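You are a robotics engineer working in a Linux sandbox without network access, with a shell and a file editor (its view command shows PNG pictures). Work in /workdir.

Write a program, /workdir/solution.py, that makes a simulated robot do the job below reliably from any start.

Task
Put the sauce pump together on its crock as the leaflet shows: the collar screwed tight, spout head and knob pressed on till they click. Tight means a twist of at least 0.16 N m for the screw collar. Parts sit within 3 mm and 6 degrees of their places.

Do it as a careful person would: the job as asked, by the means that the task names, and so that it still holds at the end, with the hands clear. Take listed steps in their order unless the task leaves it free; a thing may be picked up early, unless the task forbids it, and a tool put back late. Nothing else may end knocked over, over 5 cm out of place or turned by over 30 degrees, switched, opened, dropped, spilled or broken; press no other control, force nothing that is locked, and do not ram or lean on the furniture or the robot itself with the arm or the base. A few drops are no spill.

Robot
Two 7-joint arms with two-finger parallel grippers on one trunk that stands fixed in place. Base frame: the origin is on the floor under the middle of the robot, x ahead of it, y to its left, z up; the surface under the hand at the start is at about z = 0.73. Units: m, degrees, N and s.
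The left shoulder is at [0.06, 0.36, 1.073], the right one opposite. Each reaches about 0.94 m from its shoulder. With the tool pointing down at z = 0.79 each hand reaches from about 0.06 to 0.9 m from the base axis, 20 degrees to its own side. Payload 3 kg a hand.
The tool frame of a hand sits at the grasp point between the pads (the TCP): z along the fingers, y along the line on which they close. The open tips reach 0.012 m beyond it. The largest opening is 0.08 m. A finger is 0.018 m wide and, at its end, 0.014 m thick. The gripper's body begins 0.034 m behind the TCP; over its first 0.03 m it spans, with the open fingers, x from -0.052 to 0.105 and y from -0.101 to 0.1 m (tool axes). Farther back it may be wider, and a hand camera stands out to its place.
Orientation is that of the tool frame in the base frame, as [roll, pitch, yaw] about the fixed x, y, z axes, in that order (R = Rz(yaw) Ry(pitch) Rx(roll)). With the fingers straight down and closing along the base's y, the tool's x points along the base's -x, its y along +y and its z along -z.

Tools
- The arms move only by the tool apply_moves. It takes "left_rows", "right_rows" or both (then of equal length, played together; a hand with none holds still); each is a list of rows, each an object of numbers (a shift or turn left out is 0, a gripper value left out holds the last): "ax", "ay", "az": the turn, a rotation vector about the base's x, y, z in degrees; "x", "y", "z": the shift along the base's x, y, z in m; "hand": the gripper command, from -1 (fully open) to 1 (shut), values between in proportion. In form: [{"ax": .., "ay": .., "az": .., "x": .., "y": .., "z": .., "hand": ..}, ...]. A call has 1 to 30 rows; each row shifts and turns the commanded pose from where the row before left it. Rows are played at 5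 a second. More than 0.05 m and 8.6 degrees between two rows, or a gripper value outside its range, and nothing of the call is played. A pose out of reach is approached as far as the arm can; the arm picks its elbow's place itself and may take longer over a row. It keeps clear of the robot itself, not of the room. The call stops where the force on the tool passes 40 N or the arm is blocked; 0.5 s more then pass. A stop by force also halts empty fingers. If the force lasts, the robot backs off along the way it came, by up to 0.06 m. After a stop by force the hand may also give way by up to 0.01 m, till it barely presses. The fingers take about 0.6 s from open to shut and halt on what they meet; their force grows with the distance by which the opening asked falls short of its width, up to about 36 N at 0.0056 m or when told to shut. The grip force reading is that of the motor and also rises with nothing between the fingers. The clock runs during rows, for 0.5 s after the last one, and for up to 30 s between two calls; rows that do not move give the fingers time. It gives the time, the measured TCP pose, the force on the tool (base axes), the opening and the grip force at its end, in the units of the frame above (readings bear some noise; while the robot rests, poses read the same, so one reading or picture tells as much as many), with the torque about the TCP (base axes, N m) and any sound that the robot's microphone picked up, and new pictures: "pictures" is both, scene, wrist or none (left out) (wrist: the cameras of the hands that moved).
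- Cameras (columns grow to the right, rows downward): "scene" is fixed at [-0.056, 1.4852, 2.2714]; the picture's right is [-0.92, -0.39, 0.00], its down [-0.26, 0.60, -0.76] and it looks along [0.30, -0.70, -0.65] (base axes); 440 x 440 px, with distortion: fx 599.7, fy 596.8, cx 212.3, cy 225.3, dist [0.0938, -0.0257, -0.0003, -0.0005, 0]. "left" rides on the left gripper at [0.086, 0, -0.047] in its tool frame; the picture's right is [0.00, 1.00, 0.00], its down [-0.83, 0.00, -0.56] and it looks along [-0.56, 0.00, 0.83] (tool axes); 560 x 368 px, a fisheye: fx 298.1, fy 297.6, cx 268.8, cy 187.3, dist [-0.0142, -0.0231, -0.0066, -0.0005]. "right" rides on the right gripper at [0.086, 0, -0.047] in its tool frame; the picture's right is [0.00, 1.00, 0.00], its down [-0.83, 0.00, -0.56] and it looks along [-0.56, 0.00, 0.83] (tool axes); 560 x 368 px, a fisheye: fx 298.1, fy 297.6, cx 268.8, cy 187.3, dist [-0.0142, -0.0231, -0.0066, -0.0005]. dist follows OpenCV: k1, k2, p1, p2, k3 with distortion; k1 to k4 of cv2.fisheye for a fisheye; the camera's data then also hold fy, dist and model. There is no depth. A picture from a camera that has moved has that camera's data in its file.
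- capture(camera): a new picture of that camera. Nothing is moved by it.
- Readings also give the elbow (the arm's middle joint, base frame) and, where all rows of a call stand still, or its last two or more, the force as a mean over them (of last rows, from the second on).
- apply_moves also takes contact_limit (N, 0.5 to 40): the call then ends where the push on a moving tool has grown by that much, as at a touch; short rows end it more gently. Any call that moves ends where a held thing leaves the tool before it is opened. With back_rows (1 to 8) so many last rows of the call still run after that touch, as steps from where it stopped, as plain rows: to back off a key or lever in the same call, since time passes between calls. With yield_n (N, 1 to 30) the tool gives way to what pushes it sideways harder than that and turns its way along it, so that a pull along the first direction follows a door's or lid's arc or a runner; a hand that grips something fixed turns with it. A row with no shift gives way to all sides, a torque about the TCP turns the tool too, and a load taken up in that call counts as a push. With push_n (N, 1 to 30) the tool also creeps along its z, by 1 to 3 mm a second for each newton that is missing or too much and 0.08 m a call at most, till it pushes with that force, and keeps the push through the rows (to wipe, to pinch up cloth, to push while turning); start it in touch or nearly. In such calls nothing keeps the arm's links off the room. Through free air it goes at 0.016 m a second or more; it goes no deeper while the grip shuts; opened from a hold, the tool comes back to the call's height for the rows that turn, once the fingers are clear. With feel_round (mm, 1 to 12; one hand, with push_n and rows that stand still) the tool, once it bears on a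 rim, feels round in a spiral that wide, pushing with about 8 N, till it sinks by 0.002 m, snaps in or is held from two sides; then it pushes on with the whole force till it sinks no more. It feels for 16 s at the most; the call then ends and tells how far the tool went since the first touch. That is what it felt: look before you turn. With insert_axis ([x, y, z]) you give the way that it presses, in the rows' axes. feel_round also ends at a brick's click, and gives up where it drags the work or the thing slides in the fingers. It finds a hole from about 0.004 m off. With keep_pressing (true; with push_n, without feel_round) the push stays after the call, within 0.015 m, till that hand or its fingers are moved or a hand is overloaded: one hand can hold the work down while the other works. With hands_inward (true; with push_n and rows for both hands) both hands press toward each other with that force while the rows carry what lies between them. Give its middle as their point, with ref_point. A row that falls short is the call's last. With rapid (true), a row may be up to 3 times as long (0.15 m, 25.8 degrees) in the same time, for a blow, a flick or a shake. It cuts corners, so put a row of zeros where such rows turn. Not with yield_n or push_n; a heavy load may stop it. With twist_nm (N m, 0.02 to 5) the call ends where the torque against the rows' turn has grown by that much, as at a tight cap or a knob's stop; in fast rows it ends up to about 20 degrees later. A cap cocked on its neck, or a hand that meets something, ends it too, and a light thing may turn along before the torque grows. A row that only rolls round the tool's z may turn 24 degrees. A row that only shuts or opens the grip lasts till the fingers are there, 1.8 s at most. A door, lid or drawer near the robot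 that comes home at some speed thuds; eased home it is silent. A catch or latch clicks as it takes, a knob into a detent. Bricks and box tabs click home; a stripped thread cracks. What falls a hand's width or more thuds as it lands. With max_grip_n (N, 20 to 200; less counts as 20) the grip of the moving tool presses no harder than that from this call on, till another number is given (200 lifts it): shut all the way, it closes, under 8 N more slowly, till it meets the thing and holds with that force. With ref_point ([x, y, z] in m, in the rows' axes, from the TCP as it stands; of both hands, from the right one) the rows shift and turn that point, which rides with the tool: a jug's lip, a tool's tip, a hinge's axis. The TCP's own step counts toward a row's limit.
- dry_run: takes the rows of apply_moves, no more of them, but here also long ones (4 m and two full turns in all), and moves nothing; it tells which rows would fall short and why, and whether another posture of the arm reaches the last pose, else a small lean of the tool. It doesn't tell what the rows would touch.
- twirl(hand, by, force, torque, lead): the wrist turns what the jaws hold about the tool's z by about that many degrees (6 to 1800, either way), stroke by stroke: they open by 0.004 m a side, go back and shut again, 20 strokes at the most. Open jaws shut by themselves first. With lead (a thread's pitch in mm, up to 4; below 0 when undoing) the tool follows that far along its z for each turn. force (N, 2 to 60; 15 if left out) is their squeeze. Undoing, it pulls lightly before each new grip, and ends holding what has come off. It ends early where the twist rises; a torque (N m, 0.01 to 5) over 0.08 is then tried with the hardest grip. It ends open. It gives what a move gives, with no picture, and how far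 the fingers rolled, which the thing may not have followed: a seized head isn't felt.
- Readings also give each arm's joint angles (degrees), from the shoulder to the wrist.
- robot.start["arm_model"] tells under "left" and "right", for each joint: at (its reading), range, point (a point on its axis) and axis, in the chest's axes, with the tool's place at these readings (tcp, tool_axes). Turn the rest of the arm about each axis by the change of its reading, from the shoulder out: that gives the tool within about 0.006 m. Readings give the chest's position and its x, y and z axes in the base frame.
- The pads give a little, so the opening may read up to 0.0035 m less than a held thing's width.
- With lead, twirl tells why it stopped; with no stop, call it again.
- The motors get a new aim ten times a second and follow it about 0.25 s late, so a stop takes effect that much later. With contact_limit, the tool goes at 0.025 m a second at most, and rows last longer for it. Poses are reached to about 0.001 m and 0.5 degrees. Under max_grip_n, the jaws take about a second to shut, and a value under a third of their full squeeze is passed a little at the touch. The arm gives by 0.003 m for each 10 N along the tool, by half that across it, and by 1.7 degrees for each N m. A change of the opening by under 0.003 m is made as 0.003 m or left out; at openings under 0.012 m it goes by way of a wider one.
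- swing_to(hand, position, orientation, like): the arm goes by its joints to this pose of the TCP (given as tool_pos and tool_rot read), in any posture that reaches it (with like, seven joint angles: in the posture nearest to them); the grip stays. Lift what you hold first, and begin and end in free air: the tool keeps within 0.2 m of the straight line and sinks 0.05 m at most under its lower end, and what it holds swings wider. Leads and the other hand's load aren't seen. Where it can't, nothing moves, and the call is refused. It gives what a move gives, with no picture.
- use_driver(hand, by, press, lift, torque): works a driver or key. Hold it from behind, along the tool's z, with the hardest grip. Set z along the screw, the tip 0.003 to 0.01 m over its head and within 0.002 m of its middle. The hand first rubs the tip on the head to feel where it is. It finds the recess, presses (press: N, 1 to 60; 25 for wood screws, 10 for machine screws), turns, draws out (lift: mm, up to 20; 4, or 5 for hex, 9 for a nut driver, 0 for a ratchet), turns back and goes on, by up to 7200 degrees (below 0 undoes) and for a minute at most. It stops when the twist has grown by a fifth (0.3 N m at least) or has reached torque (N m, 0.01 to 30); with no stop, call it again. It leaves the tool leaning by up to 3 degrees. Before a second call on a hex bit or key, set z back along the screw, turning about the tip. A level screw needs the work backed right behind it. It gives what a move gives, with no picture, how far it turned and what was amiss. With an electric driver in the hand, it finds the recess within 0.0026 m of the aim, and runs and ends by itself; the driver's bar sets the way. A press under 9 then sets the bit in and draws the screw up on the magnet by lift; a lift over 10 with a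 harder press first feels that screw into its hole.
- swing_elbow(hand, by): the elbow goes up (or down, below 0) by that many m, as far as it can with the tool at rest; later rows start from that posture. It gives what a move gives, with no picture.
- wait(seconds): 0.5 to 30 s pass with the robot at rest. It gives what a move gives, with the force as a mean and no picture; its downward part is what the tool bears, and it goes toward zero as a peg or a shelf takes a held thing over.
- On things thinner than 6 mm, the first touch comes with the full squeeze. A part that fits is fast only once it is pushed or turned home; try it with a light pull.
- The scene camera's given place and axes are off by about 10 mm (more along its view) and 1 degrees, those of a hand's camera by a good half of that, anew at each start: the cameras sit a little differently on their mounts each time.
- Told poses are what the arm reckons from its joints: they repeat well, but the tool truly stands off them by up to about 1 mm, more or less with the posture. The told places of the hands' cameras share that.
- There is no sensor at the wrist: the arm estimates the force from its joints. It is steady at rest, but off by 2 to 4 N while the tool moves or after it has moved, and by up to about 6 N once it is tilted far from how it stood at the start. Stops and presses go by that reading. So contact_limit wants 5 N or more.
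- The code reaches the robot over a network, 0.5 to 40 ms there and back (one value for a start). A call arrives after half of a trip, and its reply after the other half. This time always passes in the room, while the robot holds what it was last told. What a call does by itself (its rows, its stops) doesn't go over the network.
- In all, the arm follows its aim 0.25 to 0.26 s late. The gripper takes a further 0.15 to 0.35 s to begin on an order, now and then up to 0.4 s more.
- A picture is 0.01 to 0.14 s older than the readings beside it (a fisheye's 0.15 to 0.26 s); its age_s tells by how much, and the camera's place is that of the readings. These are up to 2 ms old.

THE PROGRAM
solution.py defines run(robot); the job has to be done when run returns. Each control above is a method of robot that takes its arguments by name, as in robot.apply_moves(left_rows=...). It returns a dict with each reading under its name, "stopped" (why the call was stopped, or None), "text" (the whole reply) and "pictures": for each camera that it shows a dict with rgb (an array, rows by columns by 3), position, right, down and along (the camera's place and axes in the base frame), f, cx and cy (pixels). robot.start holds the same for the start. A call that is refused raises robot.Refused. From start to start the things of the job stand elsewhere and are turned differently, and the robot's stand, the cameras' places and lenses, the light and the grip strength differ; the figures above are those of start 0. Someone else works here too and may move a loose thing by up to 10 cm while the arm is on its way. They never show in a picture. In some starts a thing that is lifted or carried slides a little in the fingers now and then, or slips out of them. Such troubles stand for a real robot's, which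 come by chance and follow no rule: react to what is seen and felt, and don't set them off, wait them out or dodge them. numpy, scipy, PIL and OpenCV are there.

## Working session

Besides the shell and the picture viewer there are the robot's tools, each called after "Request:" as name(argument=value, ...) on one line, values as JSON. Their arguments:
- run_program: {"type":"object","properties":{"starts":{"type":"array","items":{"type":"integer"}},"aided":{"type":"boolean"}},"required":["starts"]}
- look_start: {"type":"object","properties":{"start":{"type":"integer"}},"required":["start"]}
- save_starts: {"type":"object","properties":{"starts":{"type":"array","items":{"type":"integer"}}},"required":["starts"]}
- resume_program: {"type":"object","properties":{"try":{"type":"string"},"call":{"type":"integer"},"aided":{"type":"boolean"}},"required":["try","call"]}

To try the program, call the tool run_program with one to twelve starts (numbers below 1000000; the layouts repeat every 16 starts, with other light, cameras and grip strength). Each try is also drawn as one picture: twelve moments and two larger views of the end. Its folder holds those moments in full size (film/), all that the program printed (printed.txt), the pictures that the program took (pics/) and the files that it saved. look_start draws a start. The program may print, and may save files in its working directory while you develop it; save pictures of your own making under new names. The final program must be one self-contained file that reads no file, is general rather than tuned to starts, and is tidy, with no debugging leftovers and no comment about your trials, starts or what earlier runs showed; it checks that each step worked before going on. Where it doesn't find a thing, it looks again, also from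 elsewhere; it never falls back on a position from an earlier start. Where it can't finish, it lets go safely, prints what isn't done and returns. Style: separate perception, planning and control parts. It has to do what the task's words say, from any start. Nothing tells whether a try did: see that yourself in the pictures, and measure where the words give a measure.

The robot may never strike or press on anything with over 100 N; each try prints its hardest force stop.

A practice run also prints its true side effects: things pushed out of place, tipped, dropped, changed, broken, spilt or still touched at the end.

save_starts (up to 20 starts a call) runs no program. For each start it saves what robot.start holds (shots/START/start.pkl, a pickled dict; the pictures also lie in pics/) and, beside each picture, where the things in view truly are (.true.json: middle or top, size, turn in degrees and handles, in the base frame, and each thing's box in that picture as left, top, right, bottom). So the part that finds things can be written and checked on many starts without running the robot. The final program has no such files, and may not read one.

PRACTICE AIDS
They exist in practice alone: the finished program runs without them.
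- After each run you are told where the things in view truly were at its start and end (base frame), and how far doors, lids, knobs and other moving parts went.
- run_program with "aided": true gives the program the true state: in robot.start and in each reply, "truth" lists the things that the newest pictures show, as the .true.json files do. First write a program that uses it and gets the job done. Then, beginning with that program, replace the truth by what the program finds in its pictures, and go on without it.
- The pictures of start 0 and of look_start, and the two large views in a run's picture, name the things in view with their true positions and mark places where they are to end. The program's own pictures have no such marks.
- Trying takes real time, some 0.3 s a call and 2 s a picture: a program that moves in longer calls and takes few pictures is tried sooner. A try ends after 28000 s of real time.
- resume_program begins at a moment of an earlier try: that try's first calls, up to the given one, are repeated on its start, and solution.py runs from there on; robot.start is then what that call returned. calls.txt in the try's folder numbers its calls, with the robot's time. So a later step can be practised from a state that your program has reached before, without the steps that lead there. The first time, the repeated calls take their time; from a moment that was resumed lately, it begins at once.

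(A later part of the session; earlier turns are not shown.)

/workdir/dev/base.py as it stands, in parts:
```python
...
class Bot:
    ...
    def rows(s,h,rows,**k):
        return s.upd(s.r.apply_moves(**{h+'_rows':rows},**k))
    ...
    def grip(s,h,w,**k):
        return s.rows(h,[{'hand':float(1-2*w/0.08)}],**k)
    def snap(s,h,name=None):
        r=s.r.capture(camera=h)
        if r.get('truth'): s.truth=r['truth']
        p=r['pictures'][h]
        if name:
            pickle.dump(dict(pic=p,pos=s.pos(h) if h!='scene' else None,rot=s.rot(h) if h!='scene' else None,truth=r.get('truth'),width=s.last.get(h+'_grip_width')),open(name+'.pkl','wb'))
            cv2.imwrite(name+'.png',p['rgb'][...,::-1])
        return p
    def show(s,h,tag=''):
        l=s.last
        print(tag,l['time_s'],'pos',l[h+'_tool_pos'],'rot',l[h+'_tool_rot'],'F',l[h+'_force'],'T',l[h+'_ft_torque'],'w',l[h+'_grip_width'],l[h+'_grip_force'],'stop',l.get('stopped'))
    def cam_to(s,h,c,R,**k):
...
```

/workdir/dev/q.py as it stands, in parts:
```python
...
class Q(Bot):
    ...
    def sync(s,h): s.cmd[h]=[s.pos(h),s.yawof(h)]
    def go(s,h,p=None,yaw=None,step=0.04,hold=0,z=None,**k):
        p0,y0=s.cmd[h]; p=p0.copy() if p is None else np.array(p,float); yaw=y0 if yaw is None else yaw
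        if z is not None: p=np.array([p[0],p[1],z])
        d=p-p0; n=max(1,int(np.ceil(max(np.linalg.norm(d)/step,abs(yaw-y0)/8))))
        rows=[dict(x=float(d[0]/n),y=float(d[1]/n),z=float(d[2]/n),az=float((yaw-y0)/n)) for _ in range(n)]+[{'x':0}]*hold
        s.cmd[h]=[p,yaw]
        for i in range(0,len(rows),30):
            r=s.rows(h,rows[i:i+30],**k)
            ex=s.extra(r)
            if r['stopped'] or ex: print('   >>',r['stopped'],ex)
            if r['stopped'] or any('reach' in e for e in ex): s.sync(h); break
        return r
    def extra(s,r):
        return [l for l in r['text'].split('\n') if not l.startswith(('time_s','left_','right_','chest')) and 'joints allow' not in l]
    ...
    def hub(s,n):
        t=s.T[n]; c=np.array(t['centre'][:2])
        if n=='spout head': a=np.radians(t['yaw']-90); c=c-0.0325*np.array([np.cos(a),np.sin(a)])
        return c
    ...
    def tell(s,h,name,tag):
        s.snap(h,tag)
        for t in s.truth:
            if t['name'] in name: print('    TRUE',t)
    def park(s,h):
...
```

Request:
resume_program(try="006_start13", call=98, aided=true)

```text
start 13: the program ran to its end; ended at 140 s after 25 calls; force stops 0; side effects: pump collar is still touched; picture: runs/007_start13/film.png
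truly, at the start (base frame, m): sauce crock middle [0.598, 0.127, 0.782], turned 6.0 degrees; crock lid middle [0.686, 0.277, 0.744], turned 46.0 degrees; pump barrel middle [0.697, 0.107, 0.794], turned 103.0 degrees; valve ball middle [0.61, -0.098, 0.739], turned 149.0 degrees; pump spring middle [0.613, 0.012, 0.76], turned 21.0 degrees; pump plunger middle [0.754, -0.075, 0.774], turned -152.0 degrees; screw collar middle [0.541, 0.319, 0.747], turned -1.0 degrees; spout head middle [0.73, -0.017, 0.747], turned 85.0 degrees; push knob middle [0.538, 0.238, 0.74], turned 116.0 degrees; crank grip middle [0.6, 0.475, 0.752], turned -90.0 degrees; crank nut middle [0.67, 0.475, 0.741], turned -90.0 degrees; fountain basin middle [0.73, -0.232, 0.745], turned -90.0 degrees; churn crank middle [0.55, 0.585, 0.753], turned -90.0 degrees; large tier middle [0.56, -0.247, 0.743], turned -90.0 degrees; can lid middle [0.65, 0.58, 0.743], turned -90.0 degrees; small parts board middle [0.55, -0.037, 0.742], turned -90.0 degrees
truly, at the end (base frame, m): sauce crock middle [0.598, 0.127, 0.782], turned 6.0 degrees; crock lid middle [0.597, 0.127, 0.842], turned 53.0 degrees; pump plunger middle [0.597, 0.127, 0.874], turned -175.0 degrees; screw collar middle [0.597, 0.127, 0.867], turned -66.0 degrees; spout head middle [0.73, -0.017, 0.747], turned 85.0 degrees; push knob middle [0.538, 0.238, 0.74], turned 116.0 degrees; small parts board middle [0.55, -0.037, 0.742], turned -90.0 degrees; tier spacer middle [0.54, -0.457, 0.738], turned -90.0 degrees; tier spacer middle [0.54, -0.377, 0.738], turned -90.0 degrees; leaflet middle [0.949, 0.107, 0.863], turned -90.0 degrees; crank grip middle [0.6, 0.475, 0.752], turned -90.0 degrees; crank nut middle [0.67, 0.475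, 0.741], turned -90.0 degrees; large tier middle [0.56, -0.247, 0.743], turned -90.0 degrees; fountain basin middle [0.73, -0.232, 0.745], turned -90.0 degrees; fountain base middle [0.69, -0.417, 0.772], turned -90.0 degrees; medium tier middle [0.675, -0.567, 0.743], turned -90.0 degrees
]}
    TRUE {'name': 'pump plunger', 'centre': [0.597, 0.127, 0.874], 'size': [0.026, 0.026, 0.088], 'yaw': -174.0, 'tilt': 0, 'foot_top_z': [0.83, 0.918]}
    TRUE {'name': 'screw collar', 'centre': [0.597, 0.127, 0.868], 'size': [0.051, 0.051, 0.035], 'yaw': 54.0, 'tilt': 0, 'foot_top_z': [0.851, 0.886]}
[]
 136.5 pos [0.5973, 0.127, 0.8883] rot [-180.0, 0.0, 159.9] F [-1.8, -0.3, 6.2] T [0.11, 0.01, -0.01] w 0.0495 44.0 stop None
    TRUE {'name': 'sauce crock', 'centre': [0.598, 0.127, 0.782], 'size': [0.106, 0.106, 0.105], 'yaw': 6.0, 'tilt': 0, 'foot_top_z': [0.73, 0.835]}
    TRUE {'name': 'crock lid', 'centre': [0.597, 0.127, 0.842], 'size': [0.108, 0.108, 0.028], 'yaw': 53.0, 'tilt': 0, 'foot_top_z': [0.828, 0.856]}
    TRUE {'name': 'pump plunger', 'centre': [0.597, 0.127, 0.874], 'size': [0.026, 0.026, 0.088], 'yaw': -175.0, 'tilt': 0, 'foot_top_z': [0.83, 0.918]}
    TRUE {'name': 'screw collar', 'centre': [0.597, 0.127, 0.868], 'size': [0.051, 0.051, 0.035], 'yaw': 14.0, 'tilt': 0, 'foot_top_z': [0.85, 0.885]}
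[]
 138.1 pos [0.5973, 0.1269, 0.888] rot [180.0, 0.1, 120.2] F [-0.9, -2.3, 4.8] T [0.16, 0.13, 0.01] w 0.0495 44.3 stop None
    TRUE {'name': 'sauce crock', 'centre': [0.598, 0.127, 0.782], 'size': [0.106, 0.106, 0.105], 'yaw': 6.0, 'tilt': 0, 'foot_top_z': [0.73, 0.835]}
    TRUE {'name': 'crock lid', 'centre': [0.597, 0.127, 0.842], 'size': [0.108, 0.108, 0.028], 'yaw': 53.0, 'tilt': 0, 'foot_top_z': [0.828, 0.856]}
    TRUE {'name': 'pump plunger', 'centre': [0.597, 0.127, 0.874], 'size': [0.026, 0.026, 0.088], 'yaw': -175.0, 'tilt': 0, 'foot_top_z': [0.83, 0.918]}
    TRUE {'name': 'screw collar', 'centre': [0.597, 0.127, 0.867], 'size': [0.051, 0.051, 0.035], 'yaw': -26.0, 'tilt': 0, 'foot_top_z': [0.85, 0.885]}
[]
 139.7 pos [0.5973, 0.1268, 0.8874] rot [180.0, 0.1, 80.1] F [-2.5, -0.6, 5.4] T [0.09, -0.01, 0.06] w 0.0495 44.5 stop None
    TRUE {'name': 'sauce crock', 'centre': [0.598, 0.127, 0.782], 'size': [0.106, 0.106, 0.105], 'yaw': 6.0, 'tilt': 0, 'foot_top_z': [0.73, 0.835]}
    TRUE {'name': 'crock lid', 'centre': [0.597, 0.127, 0.842], 'size': [0.108, 0.108, 0.028], 'yaw': 53.0, 'tilt': 0, 'foot_top_z': [0.828, 0.856]}
    TRUE {'name': 'pump plunger', 'centre': [0.597, 0.127, 0.874], 'size': [0.026, 0.026, 0.088], 'yaw': -175.0, 'tilt': 0, 'foot_top_z': [0.83, 0.918]}
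    TRUE {'name': 'screw collar', 'centre': [0.597, 0.127, 0.867], 'size': [0.051, 0.051, 0.035], 'yaw': -66.0, 'tilt': 0, 'foot_top_z': [0.85, 0.885]}
```

```bash
cd /workdir; cut -c1-260 runs/007*/printed.txt; tail -n 25 runs/007*/calls.txt
```

```text
PICK screw collar left yaw -34.87206295726097 clear 0.0147
 119.1 pos [0.5408, 0.3192, 0.7682] rot [180.0, 0.3, 145.2] F [-1.7, -1.5, -0.6] T [0.11, -0.13, -0.07] w 0.07 0.0 stop None
gripped 120.7 pos [0.5407, 0.3192, 0.7679] rot [180.0, 0.3, 145.2] F [-1.3, -1.7, -0.6] T [0.13, -0.1, -0.07] w 0.0495 43.5 stop None
lifted 123.6 pos [0.5406, 0.3191, 0.97] rot [180.0, 0.3, 145.2] F [-1.5, -1.1, -0.6] T [0.19, -0.12, 0.02] w 0.0495 43.7 stop None
    TRUE {'name': 'screw collar', 'centre': [0.597, 0.127, 0.94], 'size': [0.051, 0.051, 0.035], 'yaw': 94.0, 'tilt': 0, 'foot_top_z': [0.922, 0.957]}
   >> stopped in row 26 (left hand): the force on the tool changed by as much as was asked; the commanded pose now lies on the row's line, as far along as the tool got ["stopped in row 26 (left hand): the force on the tool changed by as much as was asked; the 
lowered 133.4 pos [0.5975, 0.1268, 0.8886] rot [-180.0, 0.0, -119.9] F [-1.5, -0.9, 1.5] T [0.21, -0.04, 0.06] w 0.0495 44.0 stop stopped in row 26 (left hand): the force on the tool changed by as much as was asked; the commanded pose now lies on the row's lin
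    TRUE {'name': 'sauce crock', 'centre': [0.598, 0.127, 0.782], 'size': [0.106, 0.106, 0.105], 'yaw': 6.0, 'tilt': 0, 'foot_top_z': [0.73, 0.835]}
    TRUE {'name': 'crock lid', 'centre': [0.597, 0.127, 0.842], 'size': [0.108, 0.108, 0.028], 'yaw': 53.0, 'tilt': 0, 'foot_top_z': [0.828, 0.856]}
    TRUE {'name': 'pump plunger', 'centre': [0.597, 0.127, 0.874], 'size': [0.026, 0.026, 0.088], 'yaw': -174.0, 'tilt': 0, 'foot_top_z': [0.83, 0.918]}
    TRUE {'name': 'screw collar', 'centre': [0.597, 0.127, 0.868], 'size': [0.051, 0.051, 0.035], 'yaw': 94.0, 'tilt': 0, 'foot_top_z': [0.851, 0.886]}
[]
 134.9 pos [0.5976, 0.1268, 0.8882] rot [180.0, 0.0, -160.1] F [-0.9, -4.4, 4.8] T [0.29, -0.03, 0.04] w 0.0495 44.0 stop None
    TRUE {'name': 'sauce crock', 'centre': [0.598, 0.127, 0.782], 'size': [0.106, 0.106, 0.105], 'yaw': 6.0, 'tilt': 0, 'foot_top_z': [0.73, 0.835]}
    TRUE {'name': 'crock lid', 'centre': [0.597, 0.127, 0.842], 'size': [0.108, 0.108, 0.028], 'yaw': 53.0, 'tilt': 0, 'foot_top_z': [0.828, 0.856]}
    TRUE {'name': 'pump plunger', 'centre': [0.597, 0.127, 0.874], 'size': [0.026, 0.026, 0.088], 'yaw': -174.0, 'tilt': 0, 'foot_top_z': [0.83, 0.918]}
    TRUE {'name': 'screw collar', 'centre': [0.597, 0.127, 0.868], 'size': [0.051, 0.051, 0.035], 'yaw': 54.0, 'tilt': 0, 'foot_top_z': [0.851, 0.886]}
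[]
 136.5 pos [0.5973, 0.127, 0.8883] rot [-180.0, 0.0, 159.9] F [-1.8, -0.3, 6.2] T [0.11, 0.01, -0.01] w 0.0495 44.0 stop None
    TRUE {'name': 'sauce crock', 'centre': [0.598, 0.127, 0.782], 'size': [0.106, 0.106, 0.105], 'yaw': 6.0, 'tilt': 0, 'foot_top_z': [0.73, 0.835]}
    TRUE {'name': 'crock lid', 'centre': [0.597, 0.127, 0.842], 'size': [0.108, 0.108, 0.028], 'yaw': 53.0, 'tilt': 0, 'foot_top_z': [0.828, 0.856]}
    TRUE {'name': 'pump plunger', 'centre': [0.597, 0.127, 0.874], 'size': [0.026, 0.026, 0.088], 'yaw': -175.0, 'tilt': 0, 'foot_top_z': [0.83, 0.918]}
    TRUE {'name': 'screw collar', 'centre': [0.597, 0.127, 0.868], 'size': [0.051, 0.051, 0.035], 'yaw': 14.0, 'tilt': 0, 'foot_top_z': [0.85, 0.885]}
[]
 138.1 pos [0.5973, 0.1269, 0.888] rot [180.0, 0.1, 120.2] F [-0.9, -2.3, 4.8] T [0.16, 0.13, 0.01] w 0.0495 44.3 stop None
    TRUE {'name': 'sauce crock', 'centre': [0.598, 0.127, 0.782], 'size': [0.106, 0.106, 0.105], 'yaw': 6.0, 'tilt': 0, 'foot_top_z': [0.73, 0.835]}
    TRUE {'name': 'crock lid', 'centre': [0.597, 0.127, 0.842], 'size': [0.108, 0.108, 0.028], 'yaw': 53.0, 'tilt': 0, 'foot_top_z': [0.828, 0.856]}
    TRUE {'name': 'pump plunger', 'centre': [0.597, 0.127, 0.874], 'size': [0.026, 0.026, 0.088], 'yaw': -175.0, 'tilt': 0, 'foot_top_z': [0.83, 0.918]}
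    TRUE {'name': 'screw collar', 'centre': [0.597, 0.127, 0.867], 'size': [0.051, 0.051, 0.035], 'yaw': -26.0, 'tilt': 0, 'foot_top_z': [0.85, 0.885]}
[]
 139.7 pos [0.5973, 0.1268, 0.8874] rot [180.0, 0.1, 80.1] F [-2.5, -0.6, 5.4] T [0.09, -0.01, 0.06] w 0.0495 44.5 stop None
    TRUE {'name': 'sauce crock', 'centre': [0.598, 0.127, 0.782], 'size': [0.106, 0.106, 0.105], 'yaw': 6.0, 'tilt': 0, 'foot_top_z': [0.73, 0.835]}
    TRUE {'name': 'crock lid', 'centre': [0.597, 0.127, 0.842], 'size': [0.108, 0.108, 0.028], 'yaw': 53.0, 'tilt': 0, 'foot_top_z': [0.828, 0.856]}
    TRUE {'name': 'pump plunger', 'centre': [0.597, 0.127, 0.874], 'size': [0.026, 0.026, 0.088], 'yaw': -175.0, 'tilt': 0, 'foot_top_z': [0.83, 0.918]}
    TRUE {'name': 'screw collar', 'centre': [0.597, 0.127, 0.867], 'size': [0.051, 0.051, 0.035], 'yaw': -66.0, 'tilt': 0, 'foot_top_z': [0.85, 0.885]}
99 112.5 s apply_moves
100 112.5 s capture
101 113.3 s apply_moves
102 114.6 s apply_moves
103 116.2 s apply_moves
104 117.5 s apply_moves
105 117.5 s capture
106 119.1 s apply_moves
107 120.7 s apply_moves
108 121.9 s apply_moves
109 123.6 s apply_moves
110 123.6 s capture
111 126.6 s apply_moves
112 127.5 s apply_moves
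113 127.5 s capture
114 133.4 s apply_moves
115 133.4 s capture
116 134.9 s apply_moves
117 134.9 s capture
118 136.5 s apply_moves
119 136.5 s capture
120 138.1 s apply_moves
121 138.1 s capture
122 139.7 s apply_moves
123 139.7 s capture
```

```bash
cd /workdir; python3 - <<'E'
s=open('dev/q.py').read()
s=s.replace("if r['stopped'] or ex: print('   >>',r['stopped'],ex)","if r['stopped'] or ex: print('   >>',[e[:70] for e in ex])")
s=s.replace("""            if t['name'] in name: print('    TRUE',t)""","""            if t['name'] in name: print('    TRUE',t['name'],t['centre'],t['yaw'],t['tilt'],t['foot_top_z'])""")
open('dev/q.py','w').write(s)
s=open('dev/base.py').read()
s=s.replace(",'stop',l.get('stopped'))",",'stop',str(l.get('stopped'))[:20])")
open('dev/base.py','w').write(s)
E
cat > dev/e7.py <<'E'
def run(robot):
    b=Q(robot); h='left'; N=['screw collar','crock lid','sauce crock']
    done=False
    for k in range(8):
        b.grip(h,0.062); b.sync(h); b.go(h,yaw=60); b.rows(h,[{'hand':1}]); b.show(h,'regrip')
        for i in range(3):
            r=b.rows(h,[{'az':-8,'z':-0.003*8/360}]*8,twist_nm=0.25); print(b.extra(r)); b.show(h); b.tell(h,N,f'collar_t{i}')
            if r['stopped']: done=True; break
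        if done: break
    for tw in (0.1,0.2,0.3):
        r=b.rows(h,[{'az':-1}]*15,twist_nm=tw); print(b.extra(r)); b.show(h); b.tell(h,N,f'collar_t{i}')
    b.grip(h,0.07); b.show(h); b.sync(h); b.go(h,z=0.95); b.tell(h,N,'collar_done')
E
cat dev/base.py dev/q.py dev/e7.py > solution.py
```

```text
(no output)
```

Request:
resume_program(try="007_start13", call=123, aided=true)

```text
start 13: the program ran to its end; ended at 185 s after 27 calls; force stops 0; side effects: none; picture: runs/008_start13/film.png
truly, at the start (base frame, m): sauce crock middle [0.598, 0.127, 0.782], turned 6.0 degrees; crock lid middle [0.686, 0.277, 0.744], turned 46.0 degrees; pump barrel middle [0.697, 0.107, 0.794], turned 103.0 degrees; valve ball middle [0.61, -0.098, 0.739], turned 149.0 degrees; pump spring middle [0.613, 0.012, 0.76], turned 21.0 degrees; pump plunger middle [0.754, -0.075, 0.774], turned -152.0 degrees; screw collar middle [0.541, 0.319, 0.747], turned -1.0 degrees; spout head middle [0.73, -0.017, 0.747], turned 85.0 degrees; push knob middle [0.538, 0.238, 0.74], turned 116.0 degrees; crank grip middle [0.6, 0.475, 0.752], turned -90.0 degrees; crank nut middle [0.67, 0.475, 0.741], turned -90.0 degrees; fountain basin middle [0.73, -0.232, 0.745], turned -90.0 degrees; churn crank middle [0.55, 0.585, 0.753], turned -90.0 degrees; large tier middle [0.56, -0.247, 0.743], turned -90.0 degrees; can lid middle [0.65, 0.58, 0.743], turned -90.0 degrees; small parts board middle [0.55, -0.037, 0.742], turned -90.0 degrees
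truly, at the end (base frame, m): sauce crock middle [0.598, 0.127, 0.782], turned 5.0 degrees; crock lid middle [0.597, 0.127, 0.842], turned -20.0 degrees; pump plunger middle [0.598, 0.127, 0.874], turned 121.0 degrees; screw collar middle [0.597, 0.127, 0.865], turned -76.0 degrees; spout head middle [0.73, -0.017, 0.747], turned 85.0 degrees; push knob middle [0.538, 0.238, 0.74], turned 116.0 degrees; small parts board middle [0.55, -0.037, 0.742], turned -90.0 degrees; tier spacer middle [0.54, -0.457, 0.738], turned -90.0 degrees; tier spacer middle [0.54, -0.377, 0.738], turned -90.0 degrees; leaflet middle [0.949, 0.107, 0.863], turned -90.0 degrees; crank grip middle [0.6, 0.475, 0.752], turned -90.0 degrees; large tier middle [0.56, -0.247, 0.743], turned -90.0 degrees; crank nut middle [0.67, 0.475, 0.741], turned -90.0 degrees; fountain base middle [0.69, -0.417, 0.772], turned -90.0 degrees; medium tier middle [0.675, -0.567, 0.743], turned -90.0 degrees; fountain basin middle [0.73, -0.232, 0.745], turned -90.0 degrees
163.2 pos [0.5975, 0.1275, 0.8837] rot [-179.9, 0.1, -119.5] F [-0.8, -1.6, 3.2] T [0.06, -0.16, -0.07] w 0.0491 44.2 stop None
[]
 166.2 pos [0.5977, 0.1275, 0.8834] rot [180.0, 0.3, 176.4] F [-1.4, -1.2, 4.4] T [0.23, -0.03, 0.07] w 0.0488 43.8 stop None
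    TRUE sauce crock [0.598, 0.127, 0.782] 6.0 0 [0.73, 0.835]
    TRUE crock lid [0.598, 0.128, 0.842] 38.0 0 [0.828, 0.856]
    TRUE screw collar [0.598, 0.128, 0.865] 38.0 0 [0.848, 0.883]
[]
 169.2 pos [0.5979, 0.1268, 0.8834] rot [179.9, 0.2, 112.2] F [-2.0, -3.3, 5.8] T [0.3, -0.13, -0.04] w 0.0486 42.3 stop None
    TRUE sauce crock [0.598, 0.127, 0.782] 6.0 0 [0.73, 0.835]
    TRUE crock lid [0.598, 0.127, 0.842] 25.0 0 [0.828, 0.856]
    TRUE screw collar [0.598, 0.127, 0.865] -25.0 0 [0.847, 0.882]
['stopped in row 3 (left hand): the torque grew by the amount asked; the commanded pose is now the measured one']
 170.2 pos [0.5975, 0.1274, 0.8835] rot [179.9, 0.3, 105.5] F [-1.2, -2.3, -0.1] T [0.25, -0.11, 0.04] w 0.0486 42.1 stop stopped in row 3 (le
    TRUE sauce crock [0.598, 0.127, 0.782] 6.0 0 [0.73, 0.835]
    TRUE crock lid [0.598, 0.127, 0.842] 23.0 0 [0.828, 0.856]
    TRUE screw collar [0.598, 0.127, 0.865] -31.0 0 [0.847, 0.882]
[]
 174.6 pos [0.5975, 0.1269, 0.8836] rot [179.9, 0.3, 90.2] F [-1.3, -1.6, -0.9] T [0.2, -0.11, 0.1] w 0.0486 42.6 stop None
    TRUE sauce crock [0.598, 0.127, 0.782] 6.0 0 [0.73, 0.835]
    TRUE crock lid [0.598, 0.127, 0.842] 9.0 0 [0.828, 0.856]
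    TRUE screw collar [0.598, 0.127, 0.865] -47.0 0 [0.847, 0.882]
[]
 178.1 pos [0.5977, 0.1278, 0.8836] rot [179.9, 0.3, 75.3] F [-2.7, -1.7, 0.1] T [0.2, -0.25, 0.02] w 0.0486 42.2 stop None
    TRUE sauce crock [0.598, 0.127, 0.782] 6.0 0 [0.73, 0.835]
    TRUE crock lid [0.598, 0.127, 0.842] -6.0 0 [0.828, 0.856]
    TRUE screw collar [0.598, 0.127, 0.865] -61.0 0 [0.847, 0.882]
[]
 182.5 pos [0.5973, 0.1276, 0.8836] rot [179.9, 0.3, 60.3] F [-4.2, -1.9, 0.0] T [0.08, -0.28, 0.06] w 0.0486 42.7 stop None
    TRUE sauce crock [0.598, 0.127, 0.782] 5.0 0 [0.73, 0.835]
    TRUE crock lid [0.597, 0.127, 0.842] -20.0 0 [0.828, 0.856]
    TRUE screw collar [0.597, 0.127, 0.865] -76.0 0 [0.847, 0.882]
 183.7 pos [0.5974, 0.1276, 0.8837] rot [179.9, 0.3, 60.3] F [-3.2, -1.3, 0.7] T [0.06, -0.26, 0.04] w 0.0697 0.1 stop None
    TRUE sauce crock [0.598, 0.127, 0.782] 5.0 0 [0.73, 0.835]
    TRUE crock lid [0.597, 0.127, 0.842] -20.0 0 [0.828, 0.856]
    TRUE screw collar [0.597, 0.127, 0.865] -76.0 0 [0.847, 0.882]
```

```bash
cd /workdir; cut -c1-220 runs/008*/printed.txt | grep -v '^\[\]' | tail -n 60; tail -n 3 runs/008*/calls.txt
```

```text
regrip 147.4 pos [0.5978, 0.1275, 0.8854] rot [-179.9, 0.0, -119.8] F [-2.4, -2.8, 0.2] T [0.21, -0.18, 0.01] w 0.0495 44.2 stop None
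 150.3 pos [0.5973, 0.1269, 0.8848] rot [-179.9, 0.0, 176.0] F [-1.4, 0.0, 2.6] T [0.03, -0.12, 0.01] w 0.0495 44.2 stop None
    TRUE sauce crock [0.598, 0.127, 0.782] 6.0 0 [0.73, 0.835]
    TRUE crock lid [0.597, 0.127, 0.842] 52.0 0 [0.828, 0.856]
    TRUE screw collar [0.597, 0.127, 0.867] -130.0 0 [0.849, 0.884]
 152.9 pos [0.5973, 0.1271, 0.8843] rot [-179.9, 0.0, 112.0] F [-2.1, -0.9, 1.9] T [-0.06, -0.02, 0.03] w 0.0495 44.5 stop None
    TRUE sauce crock [0.598, 0.127, 0.782] 6.0 0 [0.73, 0.835]
    TRUE crock lid [0.597, 0.128, 0.842] 51.0 0 [0.828, 0.856]
    TRUE screw collar [0.597, 0.128, 0.866] 166.0 0 [0.849, 0.884]
 155.1 pos [0.5969, 0.1275, 0.8838] rot [-179.9, 0.0, 47.8] F [-2.6, -1.2, 3.6] T [0.0, -0.09, -0.11] w 0.0495 43.9 stop None
    TRUE sauce crock [0.598, 0.127, 0.782] 6.0 0 [0.73, 0.835]
    TRUE crock lid [0.598, 0.128, 0.842] 51.0 0 [0.828, 0.856]
    TRUE screw collar [0.598, 0.128, 0.866] 102.0 0 [0.848, 0.883]
regrip 163.2 pos [0.5975, 0.1275, 0.8837] rot [-179.9, 0.1, -119.5] F [-0.8, -1.6, 3.2] T [0.06, -0.16, -0.07] w 0.0491 44.2 stop None
 166.2 pos [0.5977, 0.1275, 0.8834] rot [180.0, 0.3, 176.4] F [-1.4, -1.2, 4.4] T [0.23, -0.03, 0.07] w 0.0488 43.8 stop None
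    TRUE sauce crock [0.598, 0.127, 0.782] 6.0 0 [0.73, 0.835]
    TRUE crock lid [0.598, 0.128, 0.842] 38.0 0 [0.828, 0.856]
    TRUE screw collar [0.598, 0.128, 0.865] 38.0 0 [0.848, 0.883]
 169.2 pos [0.5979, 0.1268, 0.8834] rot [179.9, 0.2, 112.2] F [-2.0, -3.3, 5.8] T [0.3, -0.13, -0.04] w 0.0486 42.3 stop None
    TRUE sauce crock [0.598, 0.127, 0.782] 6.0 0 [0.73, 0.835]
    TRUE crock lid [0.598, 0.127, 0.842] 25.0 0 [0.828, 0.856]
    TRUE screw collar [0.598, 0.127, 0.865] -25.0 0 [0.847, 0.882]
['stopped in row 3 (left hand): the torque grew by the amount asked; the commanded pose is now the measured one']
 170.2 pos [0.5975, 0.1274, 0.8835] rot [179.9, 0.3, 105.5] F [-1.2, -2.3, -0.1] T [0.25, -0.11, 0.04] w 0.0486 42.1 stop stopped in row 3 (le
    TRUE sauce crock [0.598, 0.127, 0.782] 6.0 0 [0.73, 0.835]
    TRUE crock lid [0.598, 0.127, 0.842] 23.0 0 [0.828, 0.856]
    TRUE screw collar [0.598, 0.127, 0.865] -31.0 0 [0.847, 0.882]
 174.6 pos [0.5975, 0.1269, 0.8836] rot [179.9, 0.3, 90.2] F [-1.3, -1.6, -0.9] T [0.2, -0.11, 0.1] w 0.0486 42.6 stop None
    TRUE sauce crock [0.598, 0.127, 0.782] 6.0 0 [0.73, 0.835]
    TRUE crock lid [0.598, 0.127, 0.842] 9.0 0 [0.828, 0.856]
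    TRUE screw collar [0.598, 0.127, 0.865] -47.0 0 [0.847, 0.882]
 178.1 pos [0.5977, 0.1278, 0.8836] rot [179.9, 0.3, 75.3] F [-2.7, -1.7, 0.1] T [0.2, -0.25, 0.02] w 0.0486 42.2 stop None
    TRUE sauce crock [0.598, 0.127, 0.782] 6.0 0 [0.73, 0.835]
    TRUE crock lid [0.598, 0.127, 0.842] -6.0 0 [0.828, 0.856]
    TRUE screw collar [0.598, 0.127, 0.865] -61.0 0 [0.847, 0.882]
 182.5 pos [0.5973, 0.1276, 0.8836] rot [179.9, 0.3, 60.3] F [-4.2, -1.9, 0.0] T [0.08, -0.28, 0.06] w 0.0486 42.7 stop None
    TRUE sauce crock [0.598, 0.127, 0.782] 5.0 0 [0.73, 0.835]
    TRUE crock lid [0.597, 0.127, 0.842] -20.0 0 [0.828, 0.856]
    TRUE screw collar [0.597, 0.127, 0.865] -76.0 0 [0.847, 0.882]
 183.7 pos [0.5974, 0.1276, 0.8837] rot [179.9, 0.3, 60.3] F [-3.2, -1.3, 0.7] T [0.06, -0.26, 0.04] w 0.0697 0.1 stop None
    TRUE sauce crock [0.598, 0.127, 0.782] 5.0 0 [0.73, 0.835]
    TRUE crock lid [0.597, 0.127, 0.842] -20.0 0 [0.828, 0.856]
    TRUE screw collar [0.597, 0.127, 0.865] -76.0 0 [0.847, 0.882]
148 183.7 s apply_moves
149 184.8 s apply_moves
150 184.8 s capture
```

```bash
cd /workdir; cat > dev/e8.py <<'E'
def run(robot):
    b=Q(robot); h='left'; N=['screw collar','crock lid','sauce crock']
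    def tell(tag):
        b.snap(h); t={t['name']:t for t in b.truth}
        y=[t[n]['yaw'] for n in N]; print('    ',tag,'yaws',y,'rel',(y[0]-y[1]+180)%360-180,t['sauce crock']['centre'],t['screw collar']['foot_top_z'])
    b.go(h,yaw=70); b.go(h,z=0.8885); b.rows(h,[{'hand':1}]); b.show(h,'regrip'); tell('')
    for f in (5,10,15,20,25,30):
        r=b.rows(h,[{'x':0}]*8,push_n=f,keep_pressing=True); print(b.extra(r)); b.show(h,f'push {f}')
        for i in range(3):
            r=b.rows(h,[{'az':-1}]*6,push_n=f,keep_pressing=True); print(b.extra(r)); b.show(h); tell(f)
    b.rows(h,[{'z':0.002}]*3); b.show(h); tell('up')
    b.grip(h,0.07); b.show(h); b.sync(h); b.go(h,z=0.95); b.show(h); tell('end')
E
cat dev/base.py dev/q.py dev/e8.py > solution.py
```

```text
(no output)
```

Request:
resume_program(try="008_start13", call=150, aided=true)

```text
start 13: the program ran to its end; ended at 241 s after 51 calls; force stops 0; side effects: none; picture: runs/009_start13/film.png
truly, at the start (base frame, m): sauce crock middle [0.598, 0.127, 0.782], turned 6.0 degrees; crock lid middle [0.686, 0.277, 0.744], turned 46.0 degrees; pump barrel middle [0.697, 0.107, 0.794], turned 103.0 degrees; valve ball middle [0.61, -0.098, 0.739], turned 149.0 degrees; pump spring middle [0.613, 0.012, 0.76], turned 21.0 degrees; pump plunger middle [0.754, -0.075, 0.774], turned -152.0 degrees; screw collar middle [0.541, 0.319, 0.747], turned -1.0 degrees; spout head middle [0.73, -0.017, 0.747], turned 85.0 degrees; push knob middle [0.538, 0.238, 0.74], turned 116.0 degrees; crank grip middle [0.6, 0.475, 0.752], turned -90.0 degrees; crank nut middle [0.67, 0.475, 0.741], turned -90.0 degrees; fountain basin middle [0.73, -0.232, 0.745], turned -90.0 degrees;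 churn crank middle [0.55, 0.585, 0.753], turned -90.0 degrees; large tier middle [0.56, -0.247, 0.743], turned -90.0 degrees; can lid middle [0.65, 0.58, 0.743], turned -90.0 degrees; small parts board middle [0.55, -0.037, 0.742], turned -90.0 degrees
truly, at the end (base frame, m): sauce crock middle [0.599, 0.127, 0.782], turned 5.0 degrees; crock lid middle [0.599, 0.127, 0.842], turned -20.0 degrees; pump plunger middle [0.599, 0.127, 0.874], turned 121.0 degrees; screw collar middle [0.599, 0.127, 0.864], turned 179.0 degrees; spout head middle [0.73, -0.017, 0.747], turned 85.0 degrees; push knob middle [0.538, 0.238, 0.74], turned 116.0 degrees; small parts board middle [0.55, -0.037, 0.742], turned -90.0 degrees; tier spacer middle [0.54, -0.457, 0.738], turned -90.0 degrees; tier spacer middle [0.54, -0.377, 0.738], turned -90.0 degrees; leaflet middle [0.949, 0.107, 0.863], turned -90.0 degrees; crank grip middle [0.6, 0.475, 0.752], turned -90.0 degrees; large tier middle [0.56, -0.247, 0.743], turned -90.0 degrees; crank nut middle [0.67, 0.475, 0.741], turned -90.0 degrees; fountain base middle [0.69, -0.417, 0.772], turned -90.0 degrees; medium tier middle [0.675, -0.567, 0.743], turned -90.0 degrees; fountain basin middle [0.73, -0.232, 0.745], turned -90.0 degrees
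220.5 pos [0.5985, 0.127, 0.8883] rot [179.9, 0.7, -175.9] F [-5.8, -1.6, 19.6] T [0.15, 0.03, 0.04] w 0.0495 44.2 stop None
     20 yaws [-142.0, -20.0, 5.0] rel -122.0 [0.598, 0.127, 0.782] [0.847, 0.882]
[]
 222.2 pos [0.5986, 0.1269, 0.8882] rot [180.0, 0.7, 177.8] F [-7.4, 0.5, 18.6] T [-0.05, -0.28, 0.06] w 0.0495 44.1 stop None
     20 yaws [-148.0, -20.0, 5.0] rel -128.0 [0.598, 0.127, 0.782] [0.847, 0.882]
[]
push 25 224.4 pos [0.5987, 0.1269, 0.8882] rot [179.9, 0.8, 177.7] F [-8.9, 1.5, 23.1] T [-0.01, -0.25, 0.05] w 0.0495 44.0 stop None
[]
 226.1 pos [0.5989, 0.1267, 0.8879] rot [180.0, 0.9, 171.8] F [-7.4, 1.7, 26.4] T [0.17, -0.04, -0.05] w 0.0495 43.2 stop None
     25 yaws [-154.0, -20.0, 5.0] rel -134.0 [0.599, 0.127, 0.782] [0.846, 0.882]
[]
 227.9 pos [0.599, 0.1266, 0.8876] rot [179.8, 0.8, 165.8] F [-10.0, 0.8, 23.7] T [0.12, -0.16, -0.04] w 0.0495 43.3 stop None
     25 yaws [-160.0, -20.0, 5.0] rel -140.0 [0.599, 0.127, 0.782] [0.846, 0.881]
[]
 229.7 pos [0.5989, 0.1264, 0.8872] rot [180.0, 0.9, 159.9] F [-4.5, 0.4, 24.0] T [0.26, -0.09, 0.04] w 0.0493 43.7 stop None
     25 yaws [-165.0, -20.0, 5.0] rel -145.0 [0.599, 0.127, 0.782] [0.846, 0.881]
[]
push 30 231.8 pos [0.5993, 0.1266, 0.8857] rot [-180.0, 1.1, 159.8] F [-5.3, 2.1, 29.2] T [0.18, -0.08, -0.02] w 0.0495 44.4 stop None
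[]
 233.6 pos [0.5994, 0.126, 0.8841] rot [179.9, 1.1, 154.2] F [-4.9, 0.9, 32.0] T [0.14, 0.03, -0.06] w 0.0493 43.5 stop None
     30 yaws [-169.0, -20.0, 5.0] rel -149.0 [0.599, 0.127, 0.782] [0.846, 0.881]
[]
 235.3 pos [0.5994, 0.1258, 0.884] rot [179.9, 0.9, 147.8] F [-6.4, -0.1, 27.3] T [0.04, 0.03, 0.07] w 0.0493 43.0 stop None
     30 yaws [-175.0, -20.0, 5.0] rel -155.0 [0.599, 0.127, 0.782] [0.846, 0.881]
[]
 237.1 pos [0.5994, 0.1258, 0.8839] rot [179.9, 0.9, 141.8] F [-7.0, 0.4, 30.9] T [-0.01, 0.18, 0.05] w 0.0493 43.2 stop None
     30 yaws [179.0, -20.0, 5.0] rel -161.0 [0.599, 0.127, 0.782] [0.846, 0.881]
 238.2 pos [0.5994, 0.1258, 0.8839] rot [179.9, 0.9, 141.8] F [-3.3, -0.8, 20.4] T [-0.1, 0.09, -0.03] w 0.0493 43.7 stop None
     up yaws [179.0, -20.0, 5.0] rel -161.0 [0.599, 0.127, 0.782] [0.846, 0.881]
 240.2 pos [0.5993, 0.126, 0.8839] rot [179.9, 0.8, 141.9] F [-1.7, -0.9, 1.3] T [0.14, -0.17, -0.02] w 0.0702 0.0 stop None
 241.2 pos [0.5974, 0.1275, 0.9413] rot [179.8, 0.4, 141.9] F [-1.4, -1.2, -0.2] T [0.12, -0.13, 0.03] w 0.0702 0.0 stop None
     end yaws [179.0, -20.0, 5.0] rel -161.0 [0.599, 0.127, 0.782] [0.846, 0.881]
```

```bash
cd /workdir; cut -c1-220 runs/009*/printed.txt | grep -v '^\[\]' | head -n 32; tail -n 1 runs/009*/calls.txt
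```

```text
regrip 192.5 pos [0.5976, 0.1275, 0.8894] rot [-179.9, 0.4, -110.3] F [-1.6, -1.5, 1.2] T [0.16, -0.05, 0.0] w 0.0495 44.4 stop None
      yaws [-76.0, -20.0, 5.0] rel -56.0 [0.598, 0.127, 0.782] [0.847, 0.882]
push 5 194.7 pos [0.5976, 0.1275, 0.8894] rot [-179.9, 0.4, -110.3] F [-2.9, -0.7, 5.7] T [0.19, 0.0, -0.01] w 0.0495 43.4 stop None
 196.4 pos [0.5977, 0.1275, 0.8893] rot [-179.9, 0.4, -116.1] F [-3.3, -0.7, 3.9] T [0.17, -0.21, -0.02] w 0.0495 43.9 stop None
     5 yaws [-82.0, -20.0, 5.0] rel -62.0 [0.598, 0.127, 0.782] [0.847, 0.882]
 198.2 pos [0.5977, 0.1274, 0.8893] rot [-179.9, 0.4, -122.1] F [-2.3, -1.2, 4.1] T [0.22, -0.25, 0.02] w 0.0495 43.8 stop None
     5 yaws [-88.0, -20.0, 5.0] rel -68.0 [0.598, 0.127, 0.782] [0.847, 0.882]
 199.9 pos [0.5977, 0.1274, 0.8892] rot [-179.9, 0.4, -128.0] F [-3.6, -0.1, 3.7] T [0.14, -0.16, -0.02] w 0.0495 43.5 stop None
     5 yaws [-94.0, -20.0, 5.0] rel -74.0 [0.598, 0.127, 0.782] [0.847, 0.882]
push 10 202.1 pos [0.5978, 0.1274, 0.8892] rot [180.0, 0.4, -128.0] F [-5.7, 1.0, 9.8] T [0.16, -0.1, -0.02] w 0.0495 44.0 stop None
 203.8 pos [0.5978, 0.1273, 0.8892] rot [180.0, 0.5, -134.3] F [-5.2, 0.4, 10.4] T [0.1, -0.14, 0.01] w 0.0495 44.0 stop None
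     10 yaws [-100.0, -20.0, 5.0] rel -80.0 [0.598, 0.127, 0.782] [0.847, 0.882]
 205.6 pos [0.5979, 0.1272, 0.8891] rot [-180.0, 0.5, -140.1] F [-4.5, -0.1, 8.9] T [0.06, 0.0, 0.05] w 0.0495 43.8 stop None
     10 yaws [-106.0, -20.0, 5.0] rel -86.0 [0.598, 0.127, 0.782] [0.847, 0.882]
 207.4 pos [0.5979, 0.1272, 0.8891] rot [-179.9, 0.7, -146.3] F [-1.6, -2.2, 8.9] T [0.12, -0.03, 0.06] w 0.0495 44.6 stop None
     10 yaws [-112.0, -20.0, 5.0] rel -92.0 [0.598, 0.127, 0.782] [0.847, 0.882]
push 15 209.6 pos [0.598, 0.1271, 0.889] rot [-180.0, 0.7, -146.3] F [-5.6, 0.7, 15.8] T [0.16, 0.02, 0.04] w 0.0495 43.6 stop None
 211.3 pos [0.598, 0.1271, 0.889] rot [-179.9, 0.6, -152.2] F [-5.4, -0.8, 16.4] T [0.18, -0.17, 0.09] w 0.0495 44.0 stop None
     15 yaws [-118.0, -20.0, 5.0] rel -98.0 [0.598, 0.127, 0.782] [0.847, 0.882]
 213.1 pos [0.5981, 0.127, 0.8889] rot [-180.0, 0.6, -158.0] F [-2.9, 1.5, 13.5] T [-0.1, 0.12, -0.01] w 0.0495 43.7 stop None
     15 yaws [-124.0, -20.0, 5.0] rel -104.0 [0.598, 0.127, 0.782] [0.847, 0.882]
 214.8 pos [0.5983, 0.127, 0.8885] rot [180.0, 0.5, -164.2] F [-5.4, -1.6, 15.6] T [0.27, -0.14, -0.01] w 0.0495 44.2 stop None
     15 yaws [-130.0, -20.0, 5.0] rel -110.0 [0.598, 0.127, 0.782] [0.847, 0.882]
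push 20 217.0 pos [0.5984, 0.127, 0.8885] rot [180.0, 0.6, -164.2] F [-6.9, -1.3, 19.6] T [0.31, -0.16, -0.01] w 0.0495 43.8 stop None
 218.7 pos [0.5985, 0.1269, 0.8884] rot [-180.0, 0.5, -170.1] F [-6.5, 1.2, 18.3] T [0.1, -0.09, 0.02] w 0.0495 43.4 stop None
     20 yaws [-136.0, -20.0, 5.0] rel -116.0 [0.598, 0.127, 0.782] [0.847, 0.882]
 220.5 pos [0.5985, 0.127, 0.8883] rot [179.9, 0.7, -175.9] F [-5.8, -1.6, 19.6] T [0.15, 0.03, 0.04] w 0.0495 44.2 stop None
     20 yaws [-142.0, -20.0, 5.0] rel -122.0 [0.598, 0.127, 0.782] [0.847, 0.882]
 222.2 pos [0.5986, 0.1269, 0.8882] rot [180.0, 0.7, 177.8] F [-7.4, 0.5, 18.6] T [-0.05, -0.28, 0.06] w 0.0495 44.1 stop None
     20 yaws [-148.0, -20.0, 5.0] rel -128.0 [0.598, 0.127, 0.782] [0.847, 0.882]
push 25 224.4 pos [0.5987, 0.1269, 0.8882] rot [179.9, 0.8, 177.7] F [-8.9, 1.5, 23.1] T [-0.01, -0.25, 0.05] w 0.0495 44.0 stop None
 226.1 pos [0.5989, 0.1267, 0.8879] rot [180.0, 0.9, 171.8] F [-7.4, 1.7, 26.4] T [0.17, -0.04, -0.05] w 0.0495 43.2 stop None
201 241.2 s capture
```

```bash
cd /workdir; cat > dev/e9.py <<'E'
def run(robot):
    b=Q(robot); h='left'; N=['screw collar','crock lid','sauce crock']
    def tell(tag):
        b.snap(h); t={t['name']:t for t in b.truth}
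        y=[t[n]['yaw'] for n in N]; print('    ',tag,'yaws',y,'rel',(y[0]-y[1]+180)%360-180,t['sauce crock']['centre'],t['screw collar']['foot_top_z']); return y
    C=b.hub('sauce crock') if 'sauce crock' in b.T else [0.598,0.127]
    l0=-20; n=0
    for k in range(5):
        b.go(h,[0.5985,0.127,0.90],yaw=70); b.go(h,z=0.8865,step=0.005); b.rows(h,[{'hand':1}]); b.show(h,'regrip'); tell('')
        f=15
        r=b.rows(h,[{'x':0}]*6,push_n=f,keep_pressing=True); b.show(h,f'push {f}')
        for i in range(12):
            r=b.rows(h,[{'az':-4}]*4,push_n=f,keep_pressing=True); b.show(h,str(b.extra(r))); y=tell(f)
            if abs(y[1]-l0)>3: n+=1
            if n>=2: return
        b.grip(h,0.065); b.sync(h); b.go(h,z=0.90)
E
cat dev/base.py dev/q.py dev/e9.py > solution.py
```

```text
(no output)
```

Request:
resume_program(try="009_start13", call=201, aided=true)

```text
start 13: the program ran to its end; ended at 318 s after 85 calls; force stops 0; side effects: pump collar is still touched; pump plunger is still touched; picture: runs/010_start13/film.png
truly, at the start (base frame, m): sauce crock middle [0.598, 0.127, 0.782], turned 6.0 degrees; crock lid middle [0.686, 0.277, 0.744], turned 46.0 degrees; pump barrel middle [0.697, 0.107, 0.794], turned 103.0 degrees; valve ball middle [0.61, -0.098, 0.739], turned 149.0 degrees; pump spring middle [0.613, 0.012, 0.76], turned 21.0 degrees; pump plunger middle [0.754, -0.075, 0.774], turned -152.0 degrees; screw collar middle [0.541, 0.319, 0.747], turned -1.0 degrees; spout head middle [0.73, -0.017, 0.747], turned 85.0 degrees; push knob middle [0.538, 0.238, 0.74], turned 116.0 degrees; crank grip middle [0.6, 0.475, 0.752], turned -90.0 degrees; crank nut middle [0.67, 0.475, 0.741], turned -90.0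 degrees; fountain basin middle [0.73, -0.232, 0.745], turned -90.0 degrees; churn crank middle [0.55, 0.585, 0.753], turned -90.0 degrees; large tier middle [0.56, -0.247, 0.743], turned -90.0 degrees; can lid middle [0.65, 0.58, 0.743], turned -90.0 degrees; small parts board middle [0.55, -0.037, 0.742], turned -90.0 degrees
truly, at the end (base frame, m): sauce crock middle [0.599, 0.126, 0.782], turned 3.0 degrees; crock lid middle [0.599, 0.125, 0.842], turned -35.0 degrees; pump plunger middle [0.599, 0.125, 0.874], turned 79.0 degrees; screw collar middle [0.599, 0.125, 0.86], turned 11.0 degrees; spout head middle [0.73, -0.017, 0.747], turned 85.0 degrees; push knob middle [0.538, 0.238, 0.74], turned 116.0 degrees; small parts board middle [0.55, -0.037, 0.742], turned -90.0 degrees; tier spacer middle [0.54, -0.457, 0.738], turned -90.0 degrees; tier spacer middle [0.54, -0.377, 0.738], turned -90.0 degrees; leaflet middle [0.949, 0.107, 0.863], turned -90.0 degrees; crank grip middle [0.6, 0.475, 0.752], turned -90.0 degrees; crank nut middle [0.67, 0.475, 0.741], turned -90.0 degrees; large tier middle [0.56, -0.247, 0.743], turned -90.0 degrees; fountain basin middle [0.73, -0.232, 0.745], turned -90.0 degrees; fountain base middle [0.69, -0.417, 0.772], turned -90.0 degrees; medium tier middle [0.675, -0.567, 0.743], turned -90.0 degrees
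15 yaws [171.0, -20.0, 5.0] rel -169.0 [0.599, 0.127, 0.782] [0.843, 0.878]
[] 294.0 pos [0.5982, 0.1273, 0.8832] rot [179.5, 0.4, 58.4] F [-3.5, -0.7, 14.8] T [0.22, -0.15, 0.12] w 0.0493 42.8 stop None
     15 yaws [155.0, -20.0, 5.0] rel 175.0 [0.599, 0.127, 0.782] [0.843, 0.878]
regrip 304.0 pos [0.598, 0.1269, 0.8835] rot [-179.9, 0.2, -109.9] F [0.4, -1.3, 9.0] T [0.12, -0.02, -0.03] w 0.0495 44.4 stop None
      yaws [155.0, -20.0, 5.0] rel 175.0 [0.599, 0.127, 0.782] [0.843, 0.878]
push 15 305.8 pos [0.598, 0.1269, 0.8835] rot [-179.9, 0.2, -109.9] F [-2.2, -0.5, 15.5] T [0.13, 0.06, -0.02] w 0.0495 43.8 stop None
[] 307.1 pos [0.5979, 0.1268, 0.8834] rot [-179.9, 0.5, -125.7] F [-1.8, 0.2, 16.1] T [0.27, 0.09, 0.16] w 0.0495 44.1 stop None
     15 yaws [139.0, -20.0, 5.0] rel 159.0 [0.599, 0.127, 0.782] [0.843, 0.878]
[] 308.5 pos [0.5978, 0.1269, 0.8833] rot [-179.9, 0.7, -141.8] F [-2.1, 2.2, 15.9] T [0.15, -0.12, 0.04] w 0.0495 44.0 stop None
     15 yaws [123.0, -21.0, 5.0] rel 144.0 [0.599, 0.127, 0.782] [0.843, 0.878]
[] 309.8 pos [0.5979, 0.127, 0.8832] rot [-179.9, 0.6, -157.8] F [-2.2, 1.2, 13.8] T [-0.01, -0.19, 0.05] w 0.0495 43.7 stop None
     15 yaws [107.0, -21.0, 5.0] rel 128.0 [0.599, 0.127, 0.782] [0.843, 0.878]
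[] 311.2 pos [0.598, 0.1269, 0.8832] rot [-180.0, 0.6, -173.5] F [-4.3, -0.6, 14.2] T [0.21, -0.25, 0.16] w 0.0493 44.0 stop None
     15 yaws [92.0, -21.0, 5.0] rel 113.0 [0.599, 0.127, 0.782] [0.843, 0.878]
[] 312.6 pos [0.5982, 0.1268, 0.8832] rot [179.9, 0.7, 170.4] F [0.4, -0.4, 12.4] T [-0.04, -0.12, 0.1] w 0.0493 43.9 stop None
     15 yaws [75.0, -22.0, 5.0] rel 97.0 [0.599, 0.127, 0.782] [0.842, 0.878]
[] 313.9 pos [0.5982, 0.1269, 0.8831] rot [179.8, 0.8, 154.5] F [0.6, 0.3, 16.3] T [-0.01, 0.11, 0.23] w 0.0493 44.2 stop None
     15 yaws [60.0, -22.0, 5.0] rel 82.0 [0.599, 0.127, 0.782] [0.842, 0.877]
[] 315.3 pos [0.5984, 0.1271, 0.8832] rot [179.7, 0.8, 138.6] F [-1.9, -1.1, 15.5] T [0.03, -0.12, 0.18] w 0.0493 43.7 stop None
     15 yaws [43.0, -22.0, 4.0] rel 65.0 [0.599, 0.127, 0.782] [0.842, 0.877]
[] 316.7 pos [0.5985, 0.1266, 0.8834] rot [179.6, 0.7, 122.6] F [-1.6, -0.7, 16.4] T [-0.01, -0.08, 0.26] w 0.0493 43.7 stop None
     15 yaws [27.0, -26.0, 4.0] rel 53.0 [0.599, 0.126, 0.782] [0.842, 0.877]
[] 318.0 pos [0.5987, 0.126, 0.8836] rot [179.6, 0.6, 106.4] F [-3.7, -1.2, 17.8] T [-0.02, 0.02, 0.22] w 0.0493 44.3 stop None
     15 yaws [11.0, -35.0, 3.0] rel 46.0 [0.599, 0.126, 0.782] [0.842, 0.877]
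```

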